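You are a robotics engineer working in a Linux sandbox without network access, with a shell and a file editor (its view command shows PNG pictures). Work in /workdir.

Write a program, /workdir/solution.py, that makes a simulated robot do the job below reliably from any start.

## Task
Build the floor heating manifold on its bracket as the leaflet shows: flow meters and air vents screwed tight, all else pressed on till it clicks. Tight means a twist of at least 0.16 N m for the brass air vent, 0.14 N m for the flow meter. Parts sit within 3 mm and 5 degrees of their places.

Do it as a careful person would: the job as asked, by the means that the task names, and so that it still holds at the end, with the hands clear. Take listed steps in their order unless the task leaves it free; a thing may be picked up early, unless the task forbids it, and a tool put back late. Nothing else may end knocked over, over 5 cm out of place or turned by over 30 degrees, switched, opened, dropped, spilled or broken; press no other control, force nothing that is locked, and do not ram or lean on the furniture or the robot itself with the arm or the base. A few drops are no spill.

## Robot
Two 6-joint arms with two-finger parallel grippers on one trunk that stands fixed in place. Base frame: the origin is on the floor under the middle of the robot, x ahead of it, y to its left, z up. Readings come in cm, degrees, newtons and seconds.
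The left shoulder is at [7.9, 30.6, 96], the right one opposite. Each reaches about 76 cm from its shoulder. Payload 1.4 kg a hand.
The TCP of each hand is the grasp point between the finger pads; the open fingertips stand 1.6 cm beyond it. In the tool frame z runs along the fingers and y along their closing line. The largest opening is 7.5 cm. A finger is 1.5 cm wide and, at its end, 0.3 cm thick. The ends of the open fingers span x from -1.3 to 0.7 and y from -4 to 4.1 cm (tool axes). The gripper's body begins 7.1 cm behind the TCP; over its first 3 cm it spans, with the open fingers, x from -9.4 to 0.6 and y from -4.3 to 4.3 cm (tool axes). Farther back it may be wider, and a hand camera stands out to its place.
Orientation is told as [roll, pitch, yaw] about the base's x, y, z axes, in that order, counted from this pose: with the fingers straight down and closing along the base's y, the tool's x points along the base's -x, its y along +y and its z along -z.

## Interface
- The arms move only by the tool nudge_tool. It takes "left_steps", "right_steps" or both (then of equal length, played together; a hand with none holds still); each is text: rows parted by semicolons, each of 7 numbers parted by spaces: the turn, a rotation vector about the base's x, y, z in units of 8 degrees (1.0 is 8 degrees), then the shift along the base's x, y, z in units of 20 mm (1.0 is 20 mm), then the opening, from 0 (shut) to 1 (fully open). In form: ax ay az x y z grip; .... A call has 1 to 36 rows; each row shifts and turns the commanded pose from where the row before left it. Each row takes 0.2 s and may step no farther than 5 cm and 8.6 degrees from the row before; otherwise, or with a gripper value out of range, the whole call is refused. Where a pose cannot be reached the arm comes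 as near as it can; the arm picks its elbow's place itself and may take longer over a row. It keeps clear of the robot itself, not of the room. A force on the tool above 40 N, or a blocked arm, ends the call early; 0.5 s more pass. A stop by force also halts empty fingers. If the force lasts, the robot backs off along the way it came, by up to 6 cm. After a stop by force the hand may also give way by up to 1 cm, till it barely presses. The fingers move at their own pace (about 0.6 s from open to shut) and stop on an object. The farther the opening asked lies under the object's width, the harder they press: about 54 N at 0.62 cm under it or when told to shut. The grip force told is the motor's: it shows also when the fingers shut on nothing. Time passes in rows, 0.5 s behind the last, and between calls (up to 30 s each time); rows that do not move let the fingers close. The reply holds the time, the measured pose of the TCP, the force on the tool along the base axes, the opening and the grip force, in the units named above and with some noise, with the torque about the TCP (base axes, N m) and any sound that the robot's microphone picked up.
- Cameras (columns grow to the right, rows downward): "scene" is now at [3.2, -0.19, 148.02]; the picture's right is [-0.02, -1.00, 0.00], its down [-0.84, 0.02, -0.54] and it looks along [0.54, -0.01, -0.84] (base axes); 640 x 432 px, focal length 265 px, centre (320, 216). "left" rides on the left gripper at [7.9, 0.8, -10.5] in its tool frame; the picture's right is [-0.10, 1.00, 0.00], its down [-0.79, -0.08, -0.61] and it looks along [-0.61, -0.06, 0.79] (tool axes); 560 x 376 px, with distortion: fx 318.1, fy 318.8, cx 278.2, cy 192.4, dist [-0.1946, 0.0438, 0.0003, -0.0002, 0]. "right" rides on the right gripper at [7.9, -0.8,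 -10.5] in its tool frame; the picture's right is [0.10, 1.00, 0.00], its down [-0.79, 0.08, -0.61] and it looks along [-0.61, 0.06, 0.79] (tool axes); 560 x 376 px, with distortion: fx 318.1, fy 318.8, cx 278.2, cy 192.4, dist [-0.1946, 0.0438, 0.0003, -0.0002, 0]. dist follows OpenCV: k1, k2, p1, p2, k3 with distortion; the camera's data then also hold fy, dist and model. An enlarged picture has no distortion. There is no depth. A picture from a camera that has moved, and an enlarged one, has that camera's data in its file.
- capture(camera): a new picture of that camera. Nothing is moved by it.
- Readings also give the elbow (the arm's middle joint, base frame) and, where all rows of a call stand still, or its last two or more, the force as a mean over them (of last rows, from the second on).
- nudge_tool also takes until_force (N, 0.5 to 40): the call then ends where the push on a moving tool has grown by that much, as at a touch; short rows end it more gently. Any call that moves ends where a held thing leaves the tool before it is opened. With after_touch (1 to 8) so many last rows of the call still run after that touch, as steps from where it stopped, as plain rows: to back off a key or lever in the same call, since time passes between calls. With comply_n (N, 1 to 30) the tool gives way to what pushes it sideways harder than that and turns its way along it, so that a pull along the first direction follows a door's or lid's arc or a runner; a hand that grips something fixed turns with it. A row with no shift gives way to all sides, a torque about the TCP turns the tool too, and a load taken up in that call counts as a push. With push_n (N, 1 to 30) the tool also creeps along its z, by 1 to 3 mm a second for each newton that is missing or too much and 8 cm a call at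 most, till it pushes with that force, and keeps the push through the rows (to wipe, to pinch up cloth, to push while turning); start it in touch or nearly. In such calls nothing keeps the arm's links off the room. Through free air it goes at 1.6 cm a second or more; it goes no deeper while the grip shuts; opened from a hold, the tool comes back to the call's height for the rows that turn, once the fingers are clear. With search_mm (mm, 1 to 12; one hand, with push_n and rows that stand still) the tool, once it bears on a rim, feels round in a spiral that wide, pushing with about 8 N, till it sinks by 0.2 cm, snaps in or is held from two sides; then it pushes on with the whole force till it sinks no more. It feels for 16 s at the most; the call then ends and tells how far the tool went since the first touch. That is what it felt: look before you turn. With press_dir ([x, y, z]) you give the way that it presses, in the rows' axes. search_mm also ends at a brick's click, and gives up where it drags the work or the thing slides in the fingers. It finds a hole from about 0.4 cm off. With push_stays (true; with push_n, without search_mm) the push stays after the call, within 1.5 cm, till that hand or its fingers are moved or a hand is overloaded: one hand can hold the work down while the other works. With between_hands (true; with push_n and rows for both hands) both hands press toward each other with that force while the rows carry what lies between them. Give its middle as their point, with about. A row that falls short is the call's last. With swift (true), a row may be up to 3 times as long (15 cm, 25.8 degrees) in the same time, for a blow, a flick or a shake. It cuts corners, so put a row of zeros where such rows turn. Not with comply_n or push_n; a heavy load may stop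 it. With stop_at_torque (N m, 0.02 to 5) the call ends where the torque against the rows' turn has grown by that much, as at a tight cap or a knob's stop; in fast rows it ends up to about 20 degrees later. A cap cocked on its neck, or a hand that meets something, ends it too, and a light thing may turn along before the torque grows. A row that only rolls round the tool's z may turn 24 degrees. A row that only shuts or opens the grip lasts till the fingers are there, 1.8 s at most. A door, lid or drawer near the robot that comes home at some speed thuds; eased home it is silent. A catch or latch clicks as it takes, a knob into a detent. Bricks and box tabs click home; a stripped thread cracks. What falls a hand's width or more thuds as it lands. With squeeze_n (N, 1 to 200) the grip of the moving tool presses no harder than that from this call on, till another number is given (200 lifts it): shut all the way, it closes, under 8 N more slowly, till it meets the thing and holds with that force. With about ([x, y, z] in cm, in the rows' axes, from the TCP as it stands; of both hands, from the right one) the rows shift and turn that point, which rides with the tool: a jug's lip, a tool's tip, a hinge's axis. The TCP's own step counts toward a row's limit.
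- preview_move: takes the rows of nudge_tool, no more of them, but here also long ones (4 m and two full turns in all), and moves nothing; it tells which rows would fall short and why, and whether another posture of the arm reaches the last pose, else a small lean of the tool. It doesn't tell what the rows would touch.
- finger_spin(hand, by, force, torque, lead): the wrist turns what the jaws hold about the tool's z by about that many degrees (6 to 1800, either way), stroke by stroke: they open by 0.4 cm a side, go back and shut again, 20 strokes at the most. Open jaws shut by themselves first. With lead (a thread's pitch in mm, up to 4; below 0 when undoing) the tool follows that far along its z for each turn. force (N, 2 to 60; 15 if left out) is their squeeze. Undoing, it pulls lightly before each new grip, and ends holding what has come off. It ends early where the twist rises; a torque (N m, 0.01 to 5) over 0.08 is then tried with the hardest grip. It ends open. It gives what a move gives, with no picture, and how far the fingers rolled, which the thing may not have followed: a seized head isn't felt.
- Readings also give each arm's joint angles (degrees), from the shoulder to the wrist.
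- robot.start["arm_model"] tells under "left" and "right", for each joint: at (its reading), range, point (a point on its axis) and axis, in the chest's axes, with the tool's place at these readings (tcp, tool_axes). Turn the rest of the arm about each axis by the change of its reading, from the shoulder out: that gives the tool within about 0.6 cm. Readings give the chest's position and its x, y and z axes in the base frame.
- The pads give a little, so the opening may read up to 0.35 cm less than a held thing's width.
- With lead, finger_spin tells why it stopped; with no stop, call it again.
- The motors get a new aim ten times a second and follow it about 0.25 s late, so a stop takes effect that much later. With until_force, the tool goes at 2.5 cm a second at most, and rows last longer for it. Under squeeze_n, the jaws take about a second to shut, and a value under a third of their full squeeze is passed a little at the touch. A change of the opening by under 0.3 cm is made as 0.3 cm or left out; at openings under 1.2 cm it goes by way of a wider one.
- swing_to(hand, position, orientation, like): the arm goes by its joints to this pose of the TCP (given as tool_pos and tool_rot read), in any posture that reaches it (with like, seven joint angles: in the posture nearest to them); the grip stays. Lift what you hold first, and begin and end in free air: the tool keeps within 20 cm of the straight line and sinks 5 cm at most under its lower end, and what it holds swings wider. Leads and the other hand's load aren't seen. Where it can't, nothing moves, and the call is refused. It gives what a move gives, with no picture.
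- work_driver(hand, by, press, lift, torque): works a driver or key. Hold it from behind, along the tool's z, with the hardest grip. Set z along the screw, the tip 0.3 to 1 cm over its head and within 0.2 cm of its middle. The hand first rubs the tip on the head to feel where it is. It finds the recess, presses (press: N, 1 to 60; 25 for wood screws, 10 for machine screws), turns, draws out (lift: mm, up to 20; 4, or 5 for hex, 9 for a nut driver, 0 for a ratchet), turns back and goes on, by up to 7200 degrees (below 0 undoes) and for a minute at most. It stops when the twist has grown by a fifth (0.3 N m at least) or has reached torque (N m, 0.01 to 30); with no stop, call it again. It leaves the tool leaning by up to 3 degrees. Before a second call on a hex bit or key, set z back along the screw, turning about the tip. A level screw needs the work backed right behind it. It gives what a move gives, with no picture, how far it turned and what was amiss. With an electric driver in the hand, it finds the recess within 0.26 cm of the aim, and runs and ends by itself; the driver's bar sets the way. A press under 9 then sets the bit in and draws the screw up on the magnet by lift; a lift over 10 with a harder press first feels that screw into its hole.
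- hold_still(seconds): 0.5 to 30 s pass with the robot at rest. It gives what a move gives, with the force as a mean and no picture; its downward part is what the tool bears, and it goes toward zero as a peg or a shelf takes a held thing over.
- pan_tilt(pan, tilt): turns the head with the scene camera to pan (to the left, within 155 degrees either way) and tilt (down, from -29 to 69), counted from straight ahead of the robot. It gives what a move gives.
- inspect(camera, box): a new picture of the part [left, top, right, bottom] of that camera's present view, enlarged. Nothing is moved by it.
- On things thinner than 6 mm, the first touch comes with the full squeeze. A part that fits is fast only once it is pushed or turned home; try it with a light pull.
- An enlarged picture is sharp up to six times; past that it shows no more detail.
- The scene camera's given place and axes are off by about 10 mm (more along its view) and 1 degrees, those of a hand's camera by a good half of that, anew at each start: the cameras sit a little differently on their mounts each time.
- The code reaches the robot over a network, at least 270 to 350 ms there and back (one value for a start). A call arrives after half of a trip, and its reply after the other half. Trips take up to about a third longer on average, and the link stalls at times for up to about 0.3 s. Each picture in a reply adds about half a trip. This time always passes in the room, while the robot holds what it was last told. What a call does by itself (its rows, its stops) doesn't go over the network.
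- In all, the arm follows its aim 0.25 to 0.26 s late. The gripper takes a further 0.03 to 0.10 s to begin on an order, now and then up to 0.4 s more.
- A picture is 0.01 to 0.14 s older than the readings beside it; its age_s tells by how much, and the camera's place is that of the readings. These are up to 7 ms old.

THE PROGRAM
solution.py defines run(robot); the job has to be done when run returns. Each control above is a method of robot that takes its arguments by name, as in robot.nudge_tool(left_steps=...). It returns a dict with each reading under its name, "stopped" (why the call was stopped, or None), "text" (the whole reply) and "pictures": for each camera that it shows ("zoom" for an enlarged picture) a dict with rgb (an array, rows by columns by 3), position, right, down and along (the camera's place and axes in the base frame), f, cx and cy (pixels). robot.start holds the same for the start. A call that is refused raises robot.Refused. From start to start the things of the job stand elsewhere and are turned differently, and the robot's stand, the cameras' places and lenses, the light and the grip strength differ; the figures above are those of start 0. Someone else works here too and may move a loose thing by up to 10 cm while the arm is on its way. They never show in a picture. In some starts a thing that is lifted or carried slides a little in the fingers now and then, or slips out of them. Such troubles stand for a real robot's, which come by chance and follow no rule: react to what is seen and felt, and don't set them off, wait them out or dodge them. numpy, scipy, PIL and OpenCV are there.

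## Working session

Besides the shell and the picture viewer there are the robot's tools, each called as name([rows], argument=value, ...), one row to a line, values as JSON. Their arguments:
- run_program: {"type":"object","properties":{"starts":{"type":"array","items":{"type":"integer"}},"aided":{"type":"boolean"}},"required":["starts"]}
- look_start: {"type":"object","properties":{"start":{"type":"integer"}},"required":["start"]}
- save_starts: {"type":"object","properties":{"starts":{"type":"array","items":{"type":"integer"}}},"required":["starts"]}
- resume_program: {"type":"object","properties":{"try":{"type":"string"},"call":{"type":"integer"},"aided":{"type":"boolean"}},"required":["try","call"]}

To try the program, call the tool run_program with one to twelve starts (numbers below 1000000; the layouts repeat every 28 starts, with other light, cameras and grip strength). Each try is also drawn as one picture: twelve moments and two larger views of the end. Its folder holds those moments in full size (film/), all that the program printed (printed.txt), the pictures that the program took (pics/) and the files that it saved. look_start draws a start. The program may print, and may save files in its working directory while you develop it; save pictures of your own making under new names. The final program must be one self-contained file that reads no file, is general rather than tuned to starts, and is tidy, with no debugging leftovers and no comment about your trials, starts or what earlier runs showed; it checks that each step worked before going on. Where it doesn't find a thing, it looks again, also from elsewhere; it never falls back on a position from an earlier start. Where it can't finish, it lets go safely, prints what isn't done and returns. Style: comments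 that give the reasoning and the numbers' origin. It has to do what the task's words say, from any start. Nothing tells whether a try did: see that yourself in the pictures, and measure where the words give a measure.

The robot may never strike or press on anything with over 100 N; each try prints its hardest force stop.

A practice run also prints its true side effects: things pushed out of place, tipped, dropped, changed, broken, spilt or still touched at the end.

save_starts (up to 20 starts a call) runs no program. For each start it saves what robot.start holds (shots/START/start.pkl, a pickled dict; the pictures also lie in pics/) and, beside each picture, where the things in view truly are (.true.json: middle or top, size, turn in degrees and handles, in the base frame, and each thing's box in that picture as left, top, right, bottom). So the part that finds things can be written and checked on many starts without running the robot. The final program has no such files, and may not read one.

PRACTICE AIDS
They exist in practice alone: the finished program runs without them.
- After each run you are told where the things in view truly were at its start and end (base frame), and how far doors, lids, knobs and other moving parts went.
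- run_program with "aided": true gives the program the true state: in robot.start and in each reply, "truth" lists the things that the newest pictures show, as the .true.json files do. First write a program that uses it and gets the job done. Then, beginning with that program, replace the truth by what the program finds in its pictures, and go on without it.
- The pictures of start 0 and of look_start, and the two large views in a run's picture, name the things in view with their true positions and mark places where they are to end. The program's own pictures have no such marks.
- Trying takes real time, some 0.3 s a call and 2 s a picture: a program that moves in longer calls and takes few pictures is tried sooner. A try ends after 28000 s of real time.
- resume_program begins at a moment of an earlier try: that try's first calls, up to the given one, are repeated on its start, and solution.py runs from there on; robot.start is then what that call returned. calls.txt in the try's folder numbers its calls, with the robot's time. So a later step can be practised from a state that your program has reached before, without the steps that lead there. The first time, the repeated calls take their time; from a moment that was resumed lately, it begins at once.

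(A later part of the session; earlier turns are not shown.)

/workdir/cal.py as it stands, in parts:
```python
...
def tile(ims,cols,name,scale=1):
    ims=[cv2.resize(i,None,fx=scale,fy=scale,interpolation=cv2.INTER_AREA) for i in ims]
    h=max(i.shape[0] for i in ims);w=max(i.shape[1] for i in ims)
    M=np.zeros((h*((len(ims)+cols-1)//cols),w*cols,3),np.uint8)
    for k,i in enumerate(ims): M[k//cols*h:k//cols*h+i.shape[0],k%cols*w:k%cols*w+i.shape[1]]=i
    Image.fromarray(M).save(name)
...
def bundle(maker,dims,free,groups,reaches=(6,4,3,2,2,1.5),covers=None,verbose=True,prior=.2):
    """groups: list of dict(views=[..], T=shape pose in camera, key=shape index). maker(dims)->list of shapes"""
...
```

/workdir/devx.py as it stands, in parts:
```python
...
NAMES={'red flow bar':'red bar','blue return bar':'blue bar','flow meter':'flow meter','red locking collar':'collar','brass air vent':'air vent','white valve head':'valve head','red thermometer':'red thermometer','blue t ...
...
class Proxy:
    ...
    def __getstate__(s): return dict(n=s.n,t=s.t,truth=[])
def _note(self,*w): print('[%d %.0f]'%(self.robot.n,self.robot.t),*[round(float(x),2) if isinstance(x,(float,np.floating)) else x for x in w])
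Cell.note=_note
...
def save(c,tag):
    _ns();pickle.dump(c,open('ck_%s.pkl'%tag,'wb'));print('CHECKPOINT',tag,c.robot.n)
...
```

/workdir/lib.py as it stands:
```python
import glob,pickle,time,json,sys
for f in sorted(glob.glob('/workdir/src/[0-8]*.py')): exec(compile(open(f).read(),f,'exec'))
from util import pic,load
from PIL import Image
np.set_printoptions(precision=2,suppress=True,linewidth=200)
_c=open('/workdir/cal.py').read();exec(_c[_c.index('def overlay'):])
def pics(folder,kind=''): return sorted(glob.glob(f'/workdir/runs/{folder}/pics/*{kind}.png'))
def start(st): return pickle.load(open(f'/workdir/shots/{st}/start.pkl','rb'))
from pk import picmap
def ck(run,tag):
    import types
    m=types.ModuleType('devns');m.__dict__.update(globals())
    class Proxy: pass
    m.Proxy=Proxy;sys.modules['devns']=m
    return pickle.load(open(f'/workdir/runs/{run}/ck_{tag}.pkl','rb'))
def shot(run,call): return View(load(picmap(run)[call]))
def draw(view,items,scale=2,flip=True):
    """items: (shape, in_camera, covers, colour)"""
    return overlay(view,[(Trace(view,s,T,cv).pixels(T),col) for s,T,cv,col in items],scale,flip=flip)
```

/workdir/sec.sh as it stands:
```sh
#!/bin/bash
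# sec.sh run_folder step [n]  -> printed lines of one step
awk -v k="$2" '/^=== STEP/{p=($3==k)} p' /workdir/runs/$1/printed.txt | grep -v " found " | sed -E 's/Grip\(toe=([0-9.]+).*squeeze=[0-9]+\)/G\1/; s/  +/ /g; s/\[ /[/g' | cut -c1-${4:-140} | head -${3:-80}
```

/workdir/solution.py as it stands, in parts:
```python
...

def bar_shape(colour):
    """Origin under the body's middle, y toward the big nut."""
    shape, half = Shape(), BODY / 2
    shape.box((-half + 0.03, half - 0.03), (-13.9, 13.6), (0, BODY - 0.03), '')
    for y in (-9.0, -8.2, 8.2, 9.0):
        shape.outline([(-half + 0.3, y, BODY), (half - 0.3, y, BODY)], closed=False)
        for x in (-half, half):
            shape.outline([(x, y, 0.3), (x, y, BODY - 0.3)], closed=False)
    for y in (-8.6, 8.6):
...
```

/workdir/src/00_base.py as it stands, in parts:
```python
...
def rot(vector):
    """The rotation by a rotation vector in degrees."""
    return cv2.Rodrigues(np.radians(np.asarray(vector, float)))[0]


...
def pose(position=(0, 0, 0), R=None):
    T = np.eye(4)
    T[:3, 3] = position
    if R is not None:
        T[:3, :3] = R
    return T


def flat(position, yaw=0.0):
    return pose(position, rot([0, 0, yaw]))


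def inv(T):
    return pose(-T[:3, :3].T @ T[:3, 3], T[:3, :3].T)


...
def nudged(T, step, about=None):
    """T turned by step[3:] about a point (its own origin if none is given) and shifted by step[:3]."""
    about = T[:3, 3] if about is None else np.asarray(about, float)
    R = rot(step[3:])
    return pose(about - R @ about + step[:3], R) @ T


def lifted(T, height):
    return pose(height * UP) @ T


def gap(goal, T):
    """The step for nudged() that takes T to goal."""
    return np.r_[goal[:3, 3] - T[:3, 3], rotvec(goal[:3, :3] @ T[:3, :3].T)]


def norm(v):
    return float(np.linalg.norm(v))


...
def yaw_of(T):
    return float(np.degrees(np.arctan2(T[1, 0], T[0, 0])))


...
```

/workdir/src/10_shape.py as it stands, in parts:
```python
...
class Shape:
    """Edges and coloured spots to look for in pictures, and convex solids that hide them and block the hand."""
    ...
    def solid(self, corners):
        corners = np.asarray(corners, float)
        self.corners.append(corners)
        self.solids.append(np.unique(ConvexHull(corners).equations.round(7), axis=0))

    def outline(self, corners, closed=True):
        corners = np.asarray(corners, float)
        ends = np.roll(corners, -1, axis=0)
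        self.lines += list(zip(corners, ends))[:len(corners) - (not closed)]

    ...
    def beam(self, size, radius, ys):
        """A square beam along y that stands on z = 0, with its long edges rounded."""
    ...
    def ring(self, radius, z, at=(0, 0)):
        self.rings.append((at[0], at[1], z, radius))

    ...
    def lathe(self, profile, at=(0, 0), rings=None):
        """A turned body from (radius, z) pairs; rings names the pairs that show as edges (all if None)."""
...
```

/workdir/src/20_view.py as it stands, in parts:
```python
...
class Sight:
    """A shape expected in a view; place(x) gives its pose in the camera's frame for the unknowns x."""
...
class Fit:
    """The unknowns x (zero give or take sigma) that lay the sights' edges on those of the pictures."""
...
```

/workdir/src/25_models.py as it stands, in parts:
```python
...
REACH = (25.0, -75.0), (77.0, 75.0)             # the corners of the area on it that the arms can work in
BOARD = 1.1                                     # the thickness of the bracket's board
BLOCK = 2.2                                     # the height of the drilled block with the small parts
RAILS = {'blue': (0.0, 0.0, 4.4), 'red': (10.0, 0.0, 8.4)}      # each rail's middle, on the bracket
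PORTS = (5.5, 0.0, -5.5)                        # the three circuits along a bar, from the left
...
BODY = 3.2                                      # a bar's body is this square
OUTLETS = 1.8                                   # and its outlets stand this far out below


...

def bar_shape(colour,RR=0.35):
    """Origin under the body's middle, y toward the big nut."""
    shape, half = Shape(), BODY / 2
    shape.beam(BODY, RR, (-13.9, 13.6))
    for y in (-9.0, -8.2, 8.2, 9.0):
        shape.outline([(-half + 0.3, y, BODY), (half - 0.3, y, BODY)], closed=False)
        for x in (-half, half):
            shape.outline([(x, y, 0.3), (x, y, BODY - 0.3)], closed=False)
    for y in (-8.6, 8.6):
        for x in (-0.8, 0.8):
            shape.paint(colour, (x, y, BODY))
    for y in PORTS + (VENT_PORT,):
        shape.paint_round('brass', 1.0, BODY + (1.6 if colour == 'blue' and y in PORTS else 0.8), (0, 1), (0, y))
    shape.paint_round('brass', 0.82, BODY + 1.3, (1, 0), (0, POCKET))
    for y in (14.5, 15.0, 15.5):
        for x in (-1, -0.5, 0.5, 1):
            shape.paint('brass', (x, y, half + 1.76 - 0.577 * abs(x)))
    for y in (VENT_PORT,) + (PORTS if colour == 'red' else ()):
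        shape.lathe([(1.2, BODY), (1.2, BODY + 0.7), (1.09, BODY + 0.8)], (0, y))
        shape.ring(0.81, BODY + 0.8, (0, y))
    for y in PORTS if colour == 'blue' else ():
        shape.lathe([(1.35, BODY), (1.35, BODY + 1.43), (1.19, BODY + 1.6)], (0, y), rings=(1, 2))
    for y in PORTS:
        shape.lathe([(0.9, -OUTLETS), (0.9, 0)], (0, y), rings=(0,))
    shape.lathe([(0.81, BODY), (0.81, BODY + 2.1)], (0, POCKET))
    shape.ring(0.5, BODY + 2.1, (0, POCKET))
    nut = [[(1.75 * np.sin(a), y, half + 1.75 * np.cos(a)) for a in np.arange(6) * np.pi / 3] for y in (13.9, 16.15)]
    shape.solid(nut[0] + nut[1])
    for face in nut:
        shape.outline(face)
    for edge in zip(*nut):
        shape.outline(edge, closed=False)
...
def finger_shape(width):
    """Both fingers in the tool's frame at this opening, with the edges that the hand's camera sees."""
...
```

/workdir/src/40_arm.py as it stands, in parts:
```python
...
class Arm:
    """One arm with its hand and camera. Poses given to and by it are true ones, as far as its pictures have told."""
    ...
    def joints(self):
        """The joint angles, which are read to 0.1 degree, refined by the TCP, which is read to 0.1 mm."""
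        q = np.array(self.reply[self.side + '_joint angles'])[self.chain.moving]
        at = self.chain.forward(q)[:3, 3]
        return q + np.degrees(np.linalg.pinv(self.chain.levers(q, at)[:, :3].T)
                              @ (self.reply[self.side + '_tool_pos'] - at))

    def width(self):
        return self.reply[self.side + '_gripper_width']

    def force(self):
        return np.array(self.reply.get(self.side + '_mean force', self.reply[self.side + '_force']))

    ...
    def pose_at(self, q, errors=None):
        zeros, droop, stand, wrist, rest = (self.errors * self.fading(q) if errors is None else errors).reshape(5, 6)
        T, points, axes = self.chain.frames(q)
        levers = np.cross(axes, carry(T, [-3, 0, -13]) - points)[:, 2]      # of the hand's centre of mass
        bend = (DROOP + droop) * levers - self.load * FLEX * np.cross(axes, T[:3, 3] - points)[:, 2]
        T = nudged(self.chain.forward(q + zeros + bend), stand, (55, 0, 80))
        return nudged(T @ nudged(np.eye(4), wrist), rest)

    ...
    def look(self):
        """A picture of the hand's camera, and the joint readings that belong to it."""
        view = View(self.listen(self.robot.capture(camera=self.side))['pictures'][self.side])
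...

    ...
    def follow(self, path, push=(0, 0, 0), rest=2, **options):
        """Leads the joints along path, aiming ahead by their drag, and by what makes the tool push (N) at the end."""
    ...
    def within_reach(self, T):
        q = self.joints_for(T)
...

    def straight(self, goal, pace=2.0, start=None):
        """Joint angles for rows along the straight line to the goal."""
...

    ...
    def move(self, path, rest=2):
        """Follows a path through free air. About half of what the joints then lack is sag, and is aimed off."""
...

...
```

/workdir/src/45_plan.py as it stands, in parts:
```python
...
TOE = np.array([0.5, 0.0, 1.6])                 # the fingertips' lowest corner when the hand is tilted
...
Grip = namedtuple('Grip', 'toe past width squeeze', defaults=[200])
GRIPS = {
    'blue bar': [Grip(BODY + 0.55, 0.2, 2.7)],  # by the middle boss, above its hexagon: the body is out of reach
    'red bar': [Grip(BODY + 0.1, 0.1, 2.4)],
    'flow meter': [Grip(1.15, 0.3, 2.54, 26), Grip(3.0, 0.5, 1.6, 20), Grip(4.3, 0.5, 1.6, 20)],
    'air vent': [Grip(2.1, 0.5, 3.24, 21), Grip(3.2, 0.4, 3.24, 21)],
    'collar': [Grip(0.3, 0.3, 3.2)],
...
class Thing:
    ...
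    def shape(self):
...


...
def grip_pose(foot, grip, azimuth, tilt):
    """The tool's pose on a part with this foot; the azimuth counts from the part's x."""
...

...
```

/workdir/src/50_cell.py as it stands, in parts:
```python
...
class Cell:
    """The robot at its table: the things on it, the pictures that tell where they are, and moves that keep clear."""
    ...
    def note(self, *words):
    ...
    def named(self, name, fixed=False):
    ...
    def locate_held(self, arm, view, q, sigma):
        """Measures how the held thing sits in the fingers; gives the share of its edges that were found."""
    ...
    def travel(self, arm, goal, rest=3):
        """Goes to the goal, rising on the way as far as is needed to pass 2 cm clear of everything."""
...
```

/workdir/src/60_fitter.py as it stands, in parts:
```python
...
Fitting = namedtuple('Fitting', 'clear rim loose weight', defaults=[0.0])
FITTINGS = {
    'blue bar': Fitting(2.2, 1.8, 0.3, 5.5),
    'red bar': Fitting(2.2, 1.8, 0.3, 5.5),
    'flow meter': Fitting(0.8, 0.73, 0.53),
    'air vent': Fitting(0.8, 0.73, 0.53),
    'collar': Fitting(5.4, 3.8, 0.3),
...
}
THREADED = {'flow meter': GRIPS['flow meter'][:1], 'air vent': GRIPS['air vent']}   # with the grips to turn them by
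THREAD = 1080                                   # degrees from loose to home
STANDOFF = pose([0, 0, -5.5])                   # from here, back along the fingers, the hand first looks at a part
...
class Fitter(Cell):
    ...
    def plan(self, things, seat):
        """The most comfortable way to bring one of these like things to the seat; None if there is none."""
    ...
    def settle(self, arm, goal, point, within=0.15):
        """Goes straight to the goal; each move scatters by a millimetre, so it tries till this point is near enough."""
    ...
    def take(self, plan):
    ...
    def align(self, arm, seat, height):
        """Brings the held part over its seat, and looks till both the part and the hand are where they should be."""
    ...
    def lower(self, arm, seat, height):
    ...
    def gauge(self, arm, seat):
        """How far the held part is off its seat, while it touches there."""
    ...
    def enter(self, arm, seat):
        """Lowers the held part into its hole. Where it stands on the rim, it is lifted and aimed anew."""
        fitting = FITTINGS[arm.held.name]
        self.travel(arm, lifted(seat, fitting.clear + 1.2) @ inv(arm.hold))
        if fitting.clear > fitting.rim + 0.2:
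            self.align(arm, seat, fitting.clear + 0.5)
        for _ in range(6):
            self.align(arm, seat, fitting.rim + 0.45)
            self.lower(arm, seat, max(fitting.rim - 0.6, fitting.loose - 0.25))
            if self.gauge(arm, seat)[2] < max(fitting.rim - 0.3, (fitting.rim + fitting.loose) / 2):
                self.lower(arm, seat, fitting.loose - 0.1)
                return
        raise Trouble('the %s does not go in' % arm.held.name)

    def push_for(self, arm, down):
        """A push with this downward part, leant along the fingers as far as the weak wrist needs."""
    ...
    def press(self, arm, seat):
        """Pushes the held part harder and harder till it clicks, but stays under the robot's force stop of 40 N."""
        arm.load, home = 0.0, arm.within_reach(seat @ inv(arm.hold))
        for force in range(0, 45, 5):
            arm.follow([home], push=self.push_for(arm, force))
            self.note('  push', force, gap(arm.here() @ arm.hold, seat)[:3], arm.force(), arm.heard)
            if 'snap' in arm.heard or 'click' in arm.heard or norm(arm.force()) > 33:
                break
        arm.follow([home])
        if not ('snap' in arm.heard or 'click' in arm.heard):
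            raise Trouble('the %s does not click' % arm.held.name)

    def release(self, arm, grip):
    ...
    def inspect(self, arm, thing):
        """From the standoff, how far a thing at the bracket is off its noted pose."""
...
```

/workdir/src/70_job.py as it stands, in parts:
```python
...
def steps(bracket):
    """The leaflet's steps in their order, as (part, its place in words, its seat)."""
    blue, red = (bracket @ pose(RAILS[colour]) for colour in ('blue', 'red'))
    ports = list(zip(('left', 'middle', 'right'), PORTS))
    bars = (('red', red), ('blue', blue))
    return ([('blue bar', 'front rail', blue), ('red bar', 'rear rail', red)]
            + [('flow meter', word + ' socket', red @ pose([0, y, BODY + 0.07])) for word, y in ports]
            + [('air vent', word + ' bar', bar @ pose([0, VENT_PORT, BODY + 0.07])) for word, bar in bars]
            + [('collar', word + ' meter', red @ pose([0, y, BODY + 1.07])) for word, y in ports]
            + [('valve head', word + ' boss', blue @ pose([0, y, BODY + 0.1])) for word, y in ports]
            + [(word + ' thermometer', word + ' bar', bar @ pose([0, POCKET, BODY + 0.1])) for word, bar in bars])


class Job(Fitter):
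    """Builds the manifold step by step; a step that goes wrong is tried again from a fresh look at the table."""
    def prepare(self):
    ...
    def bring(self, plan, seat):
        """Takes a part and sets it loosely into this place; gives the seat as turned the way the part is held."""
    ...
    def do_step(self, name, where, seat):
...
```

View /workdir/tmp/m.png

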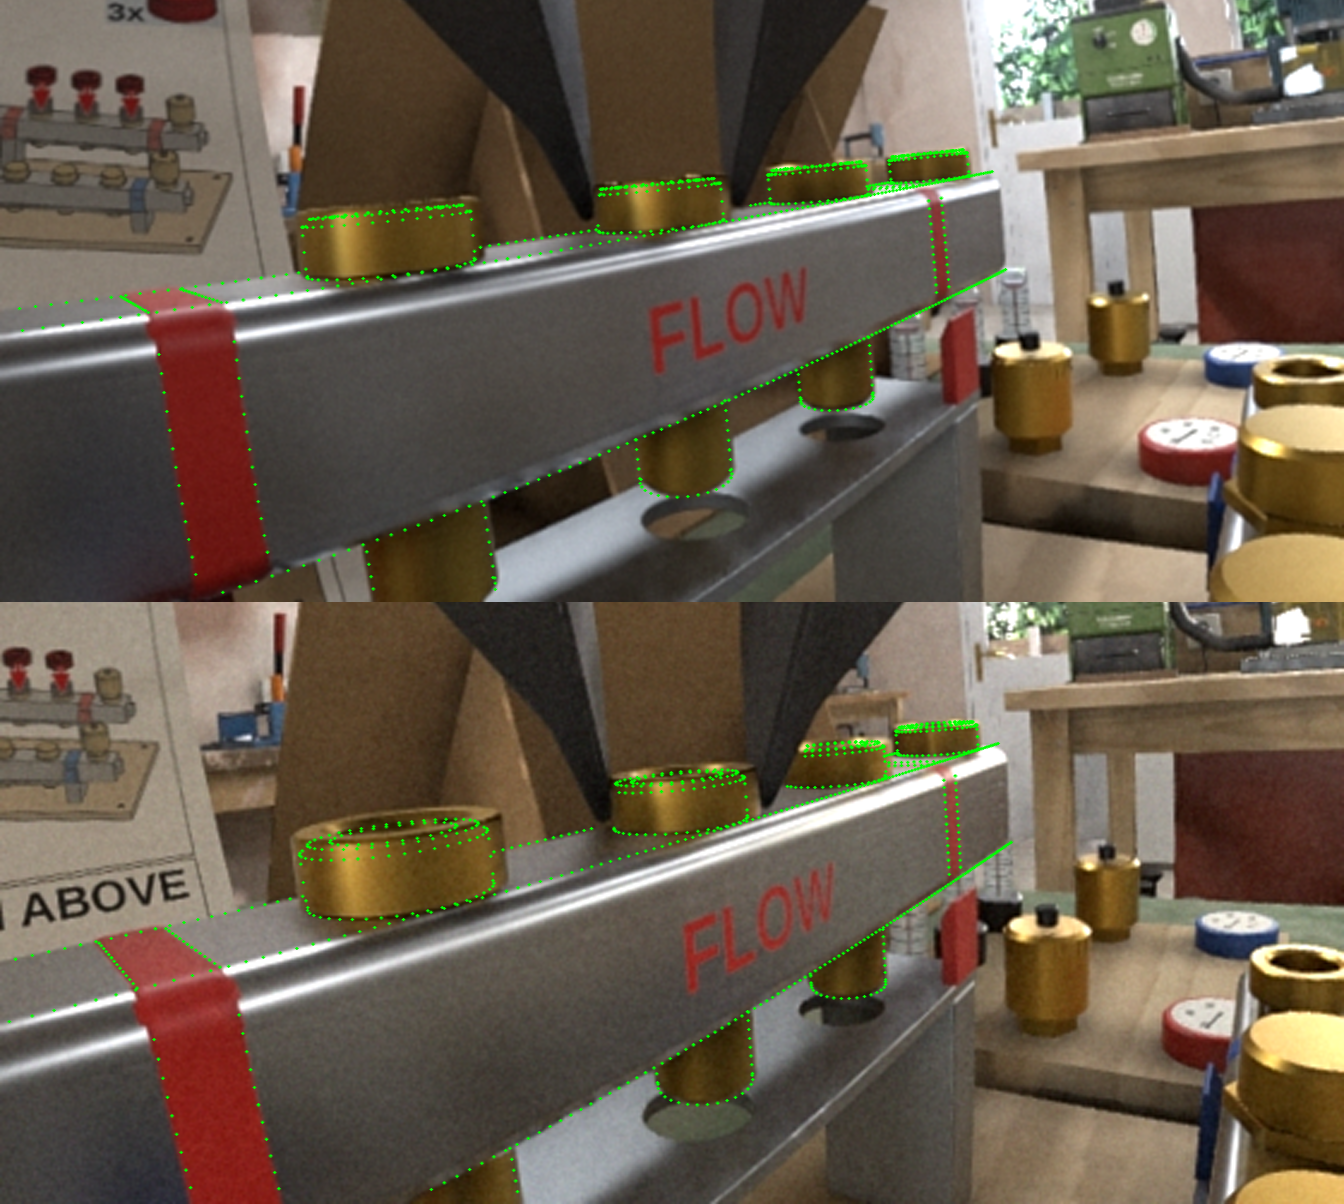

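```bash
cd /workdir && cat > c7.py <<'E'
from lib import *
D=dict(RR=.45,sr=1.28,sh=.9,sc=.08,hr=.81,b0=8.2,b1=9.0,orad=.9,ol=1.8,br=1.35,bh=1.6,bc=.17,br2=1.19,B=3.2,vy=-11.8,py=11.8,pr=.81,ph=2.1,phr=.5,n0=13.9,n1=16.15,nr=1.75,hx=1.75,hh=.4)
def bar(colour,d):
    g=type('d',(),d);shape,half,BODY=Shape(),g.B/2,g.B
    shape.beam(BODY,g.RR,(-13.4,13.4))
    for y in (-g.b1,-g.b0,g.b0,g.b1):
        shape.outline([(-half+.5,y,BODY),(half-.5,y,BODY)],closed=False)
        for x in (-half,half): shape.outline([(x,y,.5),(x,y,BODY-.5)],closed=False)
    for y in (g.vy,)+(PORTS if colour=='red' else ()):
        shape.lathe([(g.sr,BODY),(g.sr,BODY+g.sh-g.sc),(g.sr-g.sc,BODY+g.sh)],(0,y));shape.ring(g.hr,BODY+g.sh,(0,y))
    for y in PORTS if colour=='blue' else ():
        shape.lathe([(g.br,BODY),(g.br,BODY+g.bh-g.bc),(g.br2,BODY+g.bh)],(0,y),rings=(1,2))
    for y in PORTS: shape.lathe([(g.orad,-g.ol),(g.orad,0)],(0,y),rings=(0,))
    shape.lathe([(g.pr,BODY),(g.pr,BODY+g.ph)],(0,g.py));shape.ring(g.phr,BODY+g.ph,(0,g.py))
    nut=[[(g.nr*np.sin(a),y,half+g.nr*np.cos(a)) for a in np.arange(6)*np.pi/3] for y in (g.n0,g.n1)]
    shape.solid(nut[0]+nut[1])
    for face in nut: shape.outline(face)
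    for e in zip(*nut): shape.outline(e,closed=False)
    return shape
if __name__=='__main__':
  cases=[('024_start0','0',55,-45,'red bar',(70,76)),('024_start2','0',50,-45,'red bar',(56,63)),('024_start3','0',45,-45,'red bar',(66,72)),('024_start0','0',45,-52.5,'blue bar',(29,)),('024_start2','0',45,-37.5,'blue bar',(27,32)),('024_start3','0',45,-52.5,'blue bar',(29,35))]
  G=[]
  for run,tag,tilt,az,name,calls in cases:
    c=ck(run,tag);L=c.arms['left'];g=GRIPS[name][0];sh=bar(name.split()[0],D)
    for call in calls:
        v=shot(run,call);hold=inv(grip_pose(np.eye(4),g,az,tilt));cov=[(finger_shape(2.55),inv(L.mount),.1)]
        f=Fit([Sight(v,sh,lambda x:inv(L.mount)@nudged(hold,x,TOE),cov)],[.3,.1,.3,1.5,2,1.5]);G.append(dict(views=[v],T=inv(L.mount)@nudged(hold,f.x,TOE),key=int(name=='blue bar'),covers=cov))
  d=bundle(lambda d:[bar('red',d),bar('blue',d)],D,'RR sr sh hr b0 b1 orad ol br bh bc br2 B vy'.split(),G,reaches=(4,3,2.5,2,2,1.5,1.5))
  ims=[draw(G[k]['views'][0],[(bar(n,d),G[k]['T'],G[k]['covers'],(0,255,0))],2.4)[300:] for k,n in((3,'red'),(8,'blue'))]
  tile(ims,1,'tmp/m.png')
E
python c7.py
```

```text
{'RR': 0.5, 'sr': 1.282, 'sh': 0.906, 'hr': 0.903, 'b0': 8.209, 'b1': 8.993, 'orad': 0.908, 'ol': 1.632, 'br': 1.333, 'bh': 1.593, 'bc': 0.144, 'br2': 1.218, 'B': 3.201, 'vy': -11.794}
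[[(980.0, 0.37, 0.32)], [(924.0, 0.35, 0.33)], [(862.0, 0.37, 0.3)], [(859.0, 0.4, 0.3)], [(773.0, 0.41, 0.3)], [(770.0, 0.39, 0.31)], [(522.0, 0.47, 0.26)], [(642.0, 0.5, 0.26)], [(641.0, 0.51, 0.26)], [(544.0, 0.44, 0.28)], [(544.0, 0.45, 0.27)]]
```

View /workdir/tmp/m.png

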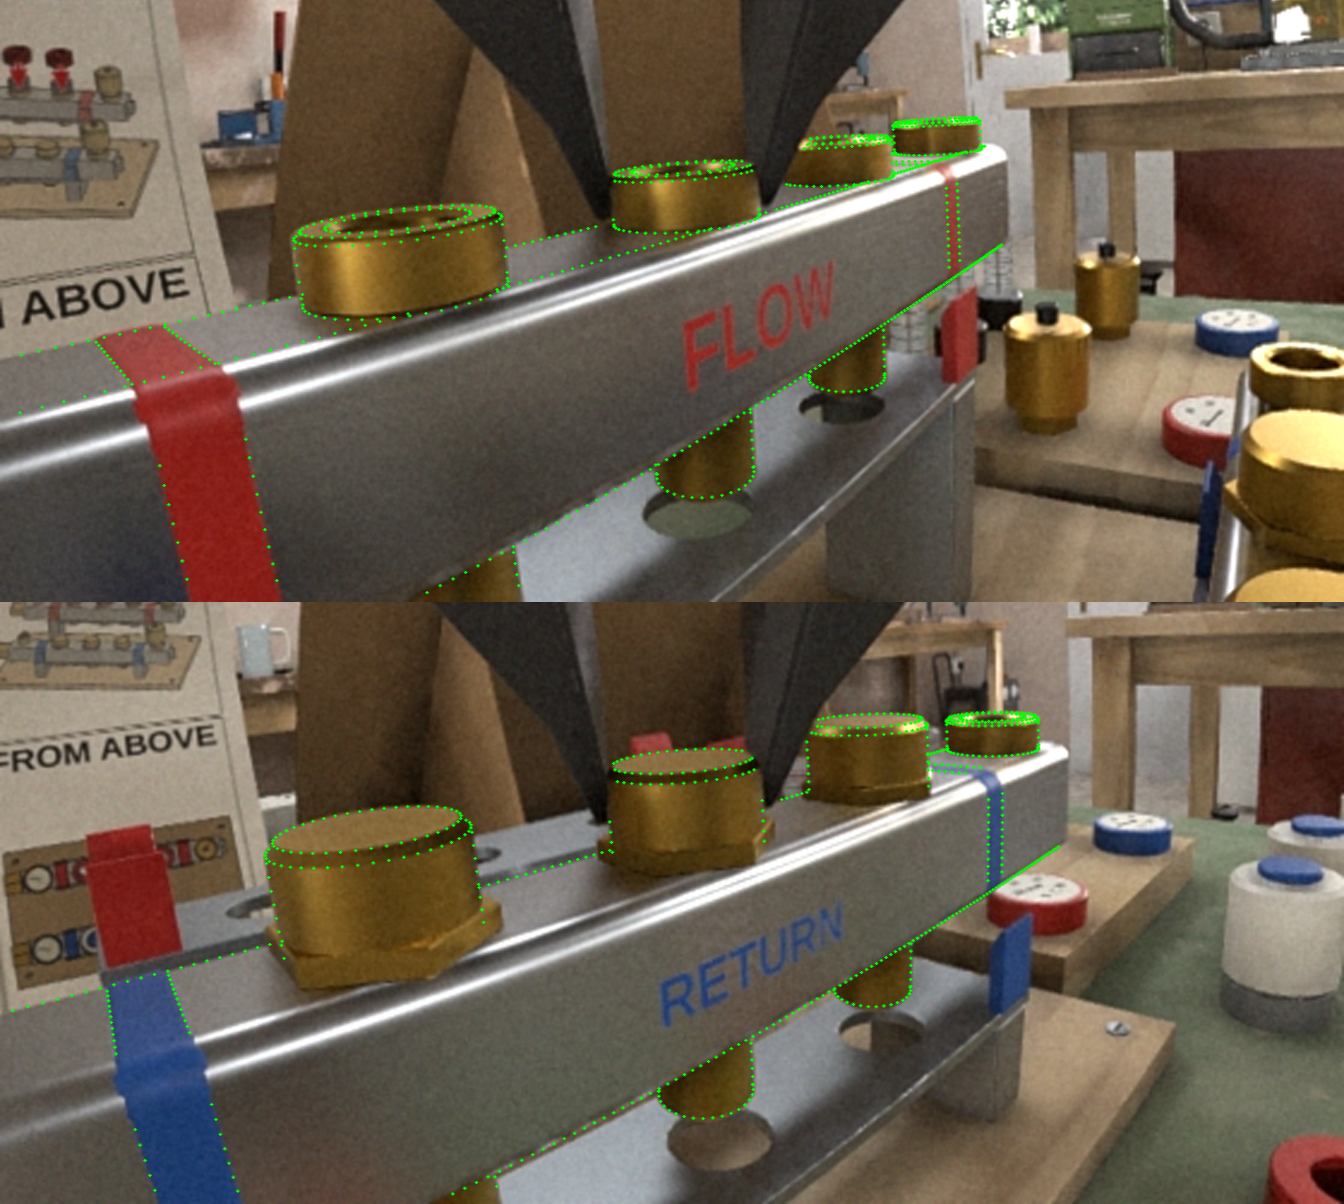

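```bash
cd /workdir && python - <<'E'
def sub(path, a, b):
    s=open(path).read(); assert s.count(a)==1, (path,a,s.count(a)); open(path,'w').write(s.replace(a,b))
p='src/25_models.py'
sub(p,"def bar_shape(colour,RR=0.35):","def bar_shape(colour):")
sub(p,"shape.beam(BODY, RR, (-13.9, 13.6))","shape.beam(BODY, 0.5, (-13.5, 13.5))")
sub(p,"[(-half + 0.3, y, BODY), (half - 0.3, y, BODY)]","[(-half + 0.5, y, BODY), (half - 0.5, y, BODY)]")
sub(p,"[(x, y, 0.3), (x, y, BODY - 0.3)]","[(x, y, 0.5), (x, y, BODY - 0.5)]")
sub(p,"else 0.8), (0, 1)","else 0.9), (0, 1)")
sub(p,"""[(1.2, BODY), (1.2, BODY + 0.7), (1.09, BODY + 0.8)], (0, y))
        shape.ring(0.81, BODY + 0.8, (0, y))""","""[(1.28, BODY), (1.28, BODY + 0.82), (1.2, BODY + 0.9)], (0, y))
        shape.ring(0.9, BODY + 0.9, (0, y))""")
sub(p,"""        shape.lathe([(1.35, BODY), (1.35, BODY + 1.43), (1.19, BODY + 1.6)], (0, y), rings=(1, 2))
""","""        shape.lathe([(1.65, BODY + 0.25), (1.65, BODY + 0.45), (1.33, BODY + 0.45), (1.33, BODY + 1.45), (1.21, BODY + 1.6)],
                    (0, y), rings=(3, 4))
""")
sub(p,"shape.lathe([(0.9, -OUTLETS), (0.9, 0)], (0, y), rings=(0,))","shape.lathe([(0.75, -1.8), (0.91, -1.63), (0.91, 0)], (0, y), rings=(1,))")
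sub(p,"OUTLETS = 1.8                                   # and its outlets stand this far out below\n","")
sub(p,"BOARD = 1.1 ","BOARD = 1.2 ")
sub(p,"(0.0, 0.0, 4.4), 'red': (10.0, 0.0, 8.4)","(0.0, 0.0, 4.5), 'red': (10.0, 0.0, 8.5)")
p='src/45_plan.py'
sub(p,"Grip(BODY + 0.55, 0.2, 2.7)],  #","Grip(BODY + 0.6, 0.2, 2.66)],  #")
sub(p,"Grip(BODY + 0.1, 0.1, 2.4)","Grip(BODY + 0.15, 0.2, 2.56)")
p='src/60_fitter.py'
s=open(p).read();a=s.index("    'blue bar': Fitting");b=s.index("}\nTHREADED")
s=s[:a]+"""    'blue bar': Fitting(2.2, 2.2, 0.2, 5.5),
    'red bar': Fitting(2.2, 2.2, 0.2, 5.5),
    'flow meter': Fitting(0.8, 0.8, 0.53),
    'air vent': Fitting(0.8, 0.8, 0.53),
    'collar': Fitting(5.2, 3.8, 0.0),
    'valve head': Fitting(1.15, 1.15, 0.3),
    'blue thermometer': Fitting(2.0, 2.0, 0.4),
    'red thermometer': Fitting(2.0, 2.0, 0.4),
"""+s[b:]
s=s.replace("""            self.lower(arm, seat, max(fitting.rim - 0.6, fitting.loose - 0.25))
            if self.gauge(arm, seat)[2] < max(fitting.rim - 0.3, (fitting.rim + fitting.loose) / 2):
                self.lower(arm, seat, fitting.loose - 0.1)
                return
""","""            self.lower(arm, seat, max(fitting.rim - 0.9, fitting.loose - 0.2))
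            if self.gauge(arm, seat)[2] < max(fitting.rim - 0.5, (fitting.rim + fitting.loose) / 2):
                self.lower(arm, seat, fitting.loose - 0.1)
                return
""")
s=s.replace("arm.within_reach(seat @ inv(arm.hold))\n","arm.within_reach(lifted(seat, FITTINGS[arm.held.name].loose - 0.1) @ inv(arm.hold))\n")
open(p,'w').write(s)
p='src/70_job.py'
s=open(p).read().replace("BODY + 0.07","BODY + 0.1").replace("BODY + 1.07","BODY + 1.3").replace("blue @ pose([0, y, BODY + 0.1])","blue @ pose([0, y, BODY + 0.45])");open(p,'w').write(s)
p='devx.py'
s=open(p).read()
s=s.replace("def _note(self,*w): print(","LOG=open('log.txt','a',buffering=1) if os.path.basename(os.getcwd())!='workdir' or __name__!='lib' else None\n_print=print\ndef print(*w,**k): _print(*w,**k,file=LOG)\ndef say(*w): print(*w);_print(*w)\ndef _note(self,*w): print(")
s+='''
LOOKS=[]
_see=Cell.see_hand
def _see_hand(self,arm,view,q,give=0.0):
    r=_see(self,arm,view,q,give)
    LOOKS.append(dict(call=self.robot.n,side=arm.side,q=q,way=arm.way.copy(),aim=arm.aim.copy(),trail=list(getattr(arm,'trail',[]))[-6:],load=arm.load,give=give,seen=r,T=arm.pose_at(q),mount=arm.mount,width=arm.width(),
        held=arm.held and (arm.held.name,arm.hold.copy()),force=arm.force(),things=[(t.name,t.pose.copy(),t.fixed) for t in self.things if t is not arm.held],truth=self.robot.truth))
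    return r
Cell.see_hand=_see_hand
_send=Arm.send
def _send2(self,aims,rest=0,**o):
    try: _send(self,aims,rest,**o)
    finally: self.trail=(getattr(self,'trail',[])+[self.joints()])[-8:]
Arm.send=_send2
def dump(): pickle.dump(LOOKS,open('looks.pkl','wb'))
def tr(c,name,near):
    ts=sorted([t for t in c.robot.truth if NAMES.get(t['name'])==name],key=lambda t:norm(np.array(t['centre'])-near))[:1]
    return ' '.join('%s t%s z%s'%(t['centre'][:2],t['tilt'],t['foot_top_z'][0]) for t in ts)
'''
open(p,'w').write(s)
E
sed -i 's#/printed.txt | grep -v " found "#/log.txt | grep -v " found "#' sec.sh
cat > exp.py <<'E'
def run(robot):
    try: go(robot)
    finally: dump()
def go(robot):
    rb=Proxy(robot);c=Job(rb);c.prepare();save(c,'prep')
    for i in (0,1):
        name,where,seat=c.steps[i];print('=== STEP',i,name)
        if not c.do_step(name,where,seat): return
    save(c,'bars')
    print('=== STEP 3');name,where,seat=c.steps[3];p=c.plan(c.named(name),seat);A=p.arm;c.note('plan',*p[3:]);c.take(p)
    S=seat@flat([0,0,0],p.set_azimuth-p.take_azimuth);c.travel(A,lifted(S,2)@inv(A.hold))
    H=rot([0,0,p.set_azimuth+yaw_of(seat)]);rng=np.random.default_rng(1)
    def at(h,u=0,v=0,tip=0): return nudged(lifted(S,h),np.r_[H@[u,v,0],H@[0,tip,0]])@inv(A.hold)
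    def res(tag):
        g=c.gauge(A,S);print('RES',tag,(H.T@g[:3]).round(2),(H.T@g[3:]).round(1),tr(c,name,seat[:3,3]));return g[2]
    for k in range(7):
        for kind in range(3):
            A.move(A.straight(at(1.5,*rng.normal(0,.3,2)),.8),rest=0);c.align(A,S,1.25)
            if kind<2:
                c.lower(A,S,.35)
                if res('peck')>.67:
                    a=np.arange(1,31)*2*np.pi/10;r=np.linspace(.1,.3 if kind==0 else .6,30)
                    A.follow([A.within_reach(at(.35,x*np.cos(b),x*np.sin(b))) for x,b in zip(r,a)]+[A.within_reach(at(.35))]);res('spiral%d'%kind)
            else:
                c.settle(A,at(1.4,.3,0,-7),A.hold[:3,3])
                A.follow(A.straight(at(.45,.3,0,-7),.4),rest=1)
                A.follow(A.straight(at(.4,-.3,0,-7),.2)+A.straight(at(.3,-.15),.6,at(.4,-.3,0,-7)));res('tilt')
    save(c,'trials')
    for k in range(8):
        A.move(A.straight(at(1.3),.8),rest=0);c.align(A,S,1.25);c.lower(A,S,.35)
        if res('peck')<.67: break
    start=at(.45);f=seat[:3,3]
    for a0,a1 in((0,-20),(-20,-40),(-40,-65)):
        A.follow([A.within_reach(nudged(start,[0,0,0,0,0,x],f)) for x in np.arange(a0,a1-1,-5)],push=(0,0,-5));res('turn%d'%a1)
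        G=nudged(start,[0,0,0,0,0,a1],f)
        A.follow([A.within_reach(G)],push=(0,0,2));A.follow([A.within_reach(G)],push=(0,0,4));z=res('pull')
        if z>.75: print('LOOSE');break
        A.follow([A.within_reach(G)])
    A.follow([A.within_reach(G)],push=(0,0,-3));A.follow([A.within_reach(G)]);c.release(A,p.grip);p.thing.pose=lifted(seat,.5);A.look();print('END',tr(c,name,f))
    for i in (14,12):
        name,where,seat=c.steps[i];print('=== STEP',i,name);p=c.plan(c.named(name),seat);A=p.arm;S=c.bring(p,seat);res('in')
        home=A.within_reach(lifted(S,FITTINGS[name].loose-.1)@inv(A.hold))
        for F in range(5,41,5):
            A.follow([home],push=c.push_for(A,F));v,q=A.look();h=A.hold;c.locate_held(A,v,q,[.2,.05,.2,1,3,1]);d=gap(A.hold,h);A.hold=h
            print('RES push',F,A.force().round(),'slip',d.round(2),tr(c,name,seat[:3,3]),A.heard)
            if A.heard or norm(A.force())>33: break
        A.follow([home]);c.release(A,p.grip);p.thing.pose=seat;c.inspect(A,p.thing);print('END',tr(c,name,seat[:3,3]));p.thing.fixed=True
E
./mk.sh; rm -f log.txt
```

```text
(no output)
```

run_program(starts=[0,2,7], aided=true)

```text
start 0: the program crashed; ended at 366 s after 200 calls; force stops 0; side effects: none; picture: runs/025_start0/film.png
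truly, at the start (base frame, cm): red flow bar middle [49.3, 28.2, 78.3], turned 23.0 degrees; blue return bar middle [52.4, 20.8, 78.3], turned 23.0 degrees; flow meter middle [68.7, -28.8, 78.6], turned -97.0 degrees; flow meter middle [68.0, -34.7, 78.6], turned -97.0 degrees; flow meter middle [67.2, -40.7, 78.6], turned -97.0 degrees; red locking collar middle [45.2, 4.8, 74.9], turned -81.0 degrees; red locking collar middle [41.5, -7.4, 74.9], turned -108.0 degrees; red locking collar middle [44.7, -14.5, 74.9], turned -66.0 degrees; brass air vent middle [62.7, -28.1, 78.3], turned -97.0 degrees; brass air vent middle [61.3, -40.0, 78.3], turned -97.0 degrees; white valve head middle [44.8, -20.9, 76.7], turned -63.0 degrees; white valve head middle [46.9, -34.9, 76.7], turned -100.0 degrees; white valve head middle [43.7, -44.6, 76.7], turned -88.0 degrees; red thermometer middle [56.2, -27.3, 75.8], turned -97.0 degrees; blue thermometer middle [54.8, -39.2, 75.8], turned -97.0 degrees; bar rest middle [51.5, 24.8, 75.3], turned -67.0 degrees
truly, at the end (base frame, cm): red flow bar middle [62.5, -5.7, 84.3], turned -90.0 degrees; blue return bar middle [52.5, -5.7, 80.3], turned -90.0 degrees; flow meter middle [68.7, -28.8, 78.6], turned -97.0 degrees; flow meter middle [62.5, -6.5, 89.5], turned -23.0 degrees; flow meter middle [67.2, -40.7, 78.6], turned -97.0 degrees; red locking collar middle [45.2, 4.8, 74.9], turned -81.0 degrees; red locking collar middle [41.5, -7.4, 74.9], turned -108.0 degrees; red locking collar middle [44.7, -14.5, 74.9], turned -66.0 degrees; brass air vent middle [62.7, -28.1, 78.3], turned -97.0 degrees; brass air vent middle [61.3, -40.0, 78.3], turned -97.0 degrees; white valve head middle [44.8, -20.9, 76.7], turned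 -63.0 degrees; white valve head middle [46.9, -34.9, 76.7], turned -100.0 degrees; white valve head middle [43.7, -44.6, 76.7], turned -88.0 degrees; red thermometer middle [56.2, -27.3, 75.8], turned -97.0 degrees; blue thermometer middle [54.8, -39.2, 75.8], turned -97.0 degrees; manifold leaflet middle [81.4, 15.9, 87.3], turned -98.0 degrees
Traceback (most recent call last):
  File "solution.py", line 1573, in run
    try: go(robot)
         ~~^^^^^^^
  File "solution.py", line 1596, in go
    c.settle(A,at(1.4,.3,0,-7),A.hold[:3,3])
    ~~~~~~~~^^^^^^^^^^^^^^^^^^^^^^^^^^^^^^^^
  File "solution.py", line 1236, in settle
    arm.move(arm.straight(goal, 0.8))
    ~~~~~~~~^^^^^^^^^^^^^^^^^^^^^^^^^
  File "solution.py", line 874, in move
    self.follow(path, rest=rest)
    ~~~~~~~~~~~^^^^^^^^^^^^^^^^^
  File "solution.py", line 840, in follow
    self.send(aims, rest, **options)
    ~~~~~~~~~^^^^^^^^^^^^^^^^^^^^^^^
  File "solution.py", line 1565, in _send2
    try: _send(self,aims,rest,**o)
         ~~~~~^^^^^^^^^^^^^^^^^^^^
  File "solution.py", line 831, in send
    raise Trouble('%s arm %s' % (self.side, self.reply['stopped']))
devns.Trouble: right arm stopped in row 6 (right hand): the held thing left the tool; the commanded pose is now the measured one

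start 2: the program crashed; ended at 295 s after 166 calls; force stops 0; side effects: none; picture: runs/025_start2/film.png
truly, at the start (base frame, cm): red flow bar middle [48.6, 31.2, 78.3], turned -3.0 degrees; blue return bar middle [48.2, 23.2, 78.3], turned -3.0 degrees; flow meter middle [67.2, -21.6, 78.6], turned -91.0 degrees; flow meter middle [67.1, -27.6, 78.6], turned -91.0 degrees; flow meter middle [67.0, -33.6, 78.6], turned -91.0 degrees; red locking collar middle [42.3, 12.3, 74.9], turned -120.0 degrees; red locking collar middle [43.1, 4.8, 74.9], turned -106.0 degrees; red locking collar middle [42.4, -11.0, 74.9], turned -99.0 degrees; brass air vent middle [61.2, -21.5, 78.3], turned -91.0 degrees; brass air vent middle [61.0, -33.5, 78.3], turned -91.0 degrees; white valve head middle [45.7, -22.6, 76.7], turned -112.0 degrees; white valve head middle [45.4, -29.5, 76.7], turned -112.0 degrees; white valve head middle [42.9, -38.0, 76.7], turned -79.0 degrees; red thermometer middle [54.7, -21.4, 75.8], turned -91.0 degrees; blue thermometer middle [54.5, -33.4, 75.8], turned -91.0 degrees; bar rest middle [49.1, 27.2, 75.3], turned -93.0 degrees
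truly, at the end (base frame, cm): red flow bar middle [62.5, -0.7, 84.3], turned -90.0 degrees; blue return bar middle [52.5, -0.7, 80.3], turned -90.0 degrees; flow meter middle [67.2, -21.6, 78.6], turned -91.0 degrees; flow meter middle [62.5, -1.5, 89.5], turned -19.0 degrees; flow meter middle [67.0, -33.6, 78.6], turned -91.0 degrees; red locking collar middle [42.3, 12.3, 74.9], turned -120.0 degrees; red locking collar middle [43.1, 4.8, 74.9], turned -106.0 degrees; red locking collar middle [42.4, -11.0, 74.9], turned -99.0 degrees; brass air vent middle [61.2, -21.5, 78.3], turned -91.0 degrees; brass air vent middle [61.0, -33.5, 78.3], turned -91.0 degrees; white valve head middle [45.7, -22.6, 76.7], turned -112.0 degrees; white valve head middle [45.4, -29.5, 76.7], turned -112.0 degrees; white valve head middle [42.9, -38.0, 76.7], turned -79.0 degrees; red thermometer middle [54.7, -21.4, 75.8], turned -91.0 degrees; blue thermometer middle [54.5, -33.4, 75.8], turned -91.0 degrees; drilled parts block middle [60.9, -27.5, 75.1], turned -91.0 degrees
Traceback (most recent call last):
  File "solution.py", line 1573, in run
    try: go(robot)
         ~~^^^^^^^
  File "solution.py", line 1596, in go
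    c.settle(A,at(1.4,.3,0,-7),A.hold[:3,3])
    ~~~~~~~~^^^^^^^^^^^^^^^^^^^^^^^^^^^^^^^^
  File "solution.py", line 1236, in settle
    arm.move(arm.straight(goal, 0.8))
    ~~~~~~~~^^^^^^^^^^^^^^^^^^^^^^^^^
  File "solution.py", line 874, in move
    self.follow(path, rest=rest)
    ~~~~~~~~~~~^^^^^^^^^^^^^^^^^
  File "solution.py", line 840, in follow
    self.send(aims, rest, **options)
    ~~~~~~~~~^^^^^^^^^^^^^^^^^^^^^^^
  File "solution.py", line 1565, in _send2
    try: _send(self,aims,rest,**o)
         ~~~~~^^^^^^^^^^^^^^^^^^^^
  File "solution.py", line 831, in send
    raise Trouble('%s arm %s' % (self.side, self.reply['stopped']))
devns.Trouble: right arm stopped in row 3 (right hand): the held thing left the tool; the commanded pose is now the measured one

start 7: the program crashed; ended at 440 s after 248 calls; force stops 0; side effects: none; picture: runs/025_start7/film.png
truly, at the start (base frame, cm): red flow bar middle [48.5, 21.2, 78.3], turned 4.0 degrees; blue return bar middle [49.0, 13.2, 78.3], turned 4.0 degrees; flow meter middle [66.2, -32.8, 78.6], turned -105.0 degrees; flow meter middle [64.6, -38.6, 78.6], turned -105.0 degrees; flow meter middle [63.1, -44.4, 78.6], turned -105.0 degrees; red locking collar middle [46.2, 1.0, 74.9], turned -59.0 degrees; red locking collar middle [45.6, -7.5, 74.9], turned -102.0 degrees; red locking collar middle [39.5, -3.9, 74.9], turned -86.0 degrees; brass air vent middle [60.4, -31.3, 78.3], turned -105.0 degrees; brass air vent middle [57.3, -42.9, 78.3], turned -105.0 degrees; white valve head middle [43.1, -20.9, 76.7], turned -116.0 degrees; white valve head middle [41.1, -33.7, 76.7], turned -73.0 degrees; white valve head middle [42.4, -40.9, 76.7], turned -87.0 degrees; red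 thermometer middle [54.1, -29.7, 75.8], turned -105.0 degrees; blue thermometer middle [51.0, -41.3, 75.8], turned -105.0 degrees; bar rest middle [49.5, 17.3, 75.3], turned -86.0 degrees
truly, at the end (base frame, cm): red flow bar middle [62.5, -5.7, 84.3], turned -90.0 degrees; blue return bar middle [52.5, -5.7, 80.3], turned -90.0 degrees; flow meter middle [66.2, -32.8, 78.6], turned -105.0 degrees; flow meter middle [64.6, -38.6, 78.6], turned -105.0 degrees; flow meter middle [62.5, -6.5, 89.5], turned -65.0 degrees; red locking collar middle [46.2, 1.0, 74.9], turned -59.0 degrees; red locking collar middle [45.6, -7.5, 74.9], turned -102.0 degrees; red locking collar middle [39.5, -3.9, 74.9], turned -86.0 degrees; brass air vent middle [60.4, -31.3, 78.3], turned -105.0 degrees; brass air vent middle [57.3, -42.9, 78.3], turned -105.0 degrees; white valve head middle [43.1, -20.9, 76.7], turned -116.0 degrees; white valve head middle [41.1, -33.7, 76.7], turned -73.0 degrees; white valve head middle [42.4, -40.9, 76.7], turned -87.0 degrees; red thermometer middle [54.1, -29.7, 75.8], turned -105.0 degrees; blue thermometer middle [51.0, -41.3, 75.8], turned -105.0 degrees; manifold leaflet middle [83.9, 15.7, 87.3], turned -89.0 degrees
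Traceback (most recent call last):
  File "solution.py", line 1573, in run
    try: go(robot)
         ~~^^^^^^^
  File "solution.py", line 1589, in go
    A.move(A.straight(at(1.5,*rng.normal(0,.3,2)),.8),rest=0);c.align(A,S,1.25)
                                                              ~~~~~~~^^^^^^^^^^
  File "solution.py", line 1274, in align
    self.settle(arm, lifted(seat, height) @ inv(arm.hold), arm.hold[:3, 3])
    ~~~~~~~~~~~^^^^^^^^^^^^^^^^^^^^^^^^^^^^^^^^^^^^^^^^^^^^^^^^^^^^^^^^^^^^
  File "solution.py", line 1236, in settle
    arm.move(arm.straight(goal, 0.8))
    ~~~~~~~~^^^^^^^^^^^^^^^^^^^^^^^^^
  File "solution.py", line 874, in move
    self.follow(path, rest=rest)
    ~~~~~~~~~~~^^^^^^^^^^^^^^^^^
  File "solution.py", line 840, in follow
    self.send(aims, rest, **options)
    ~~~~~~~~~^^^^^^^^^^^^^^^^^^^^^^^
  File "solution.py", line 1565, in _send2
    try: _send(self,aims,rest,**o)
         ~~~~~^^^^^^^^^^^^^^^^^^^^
  File "solution.py", line 831, in send
    raise Trouble('%s arm %s' % (self.side, self.reply['stopped']))
devns.Trouble: right arm stopped in row 3 (right hand): the held thing left the tool; the commanded pose is now the measured one
```

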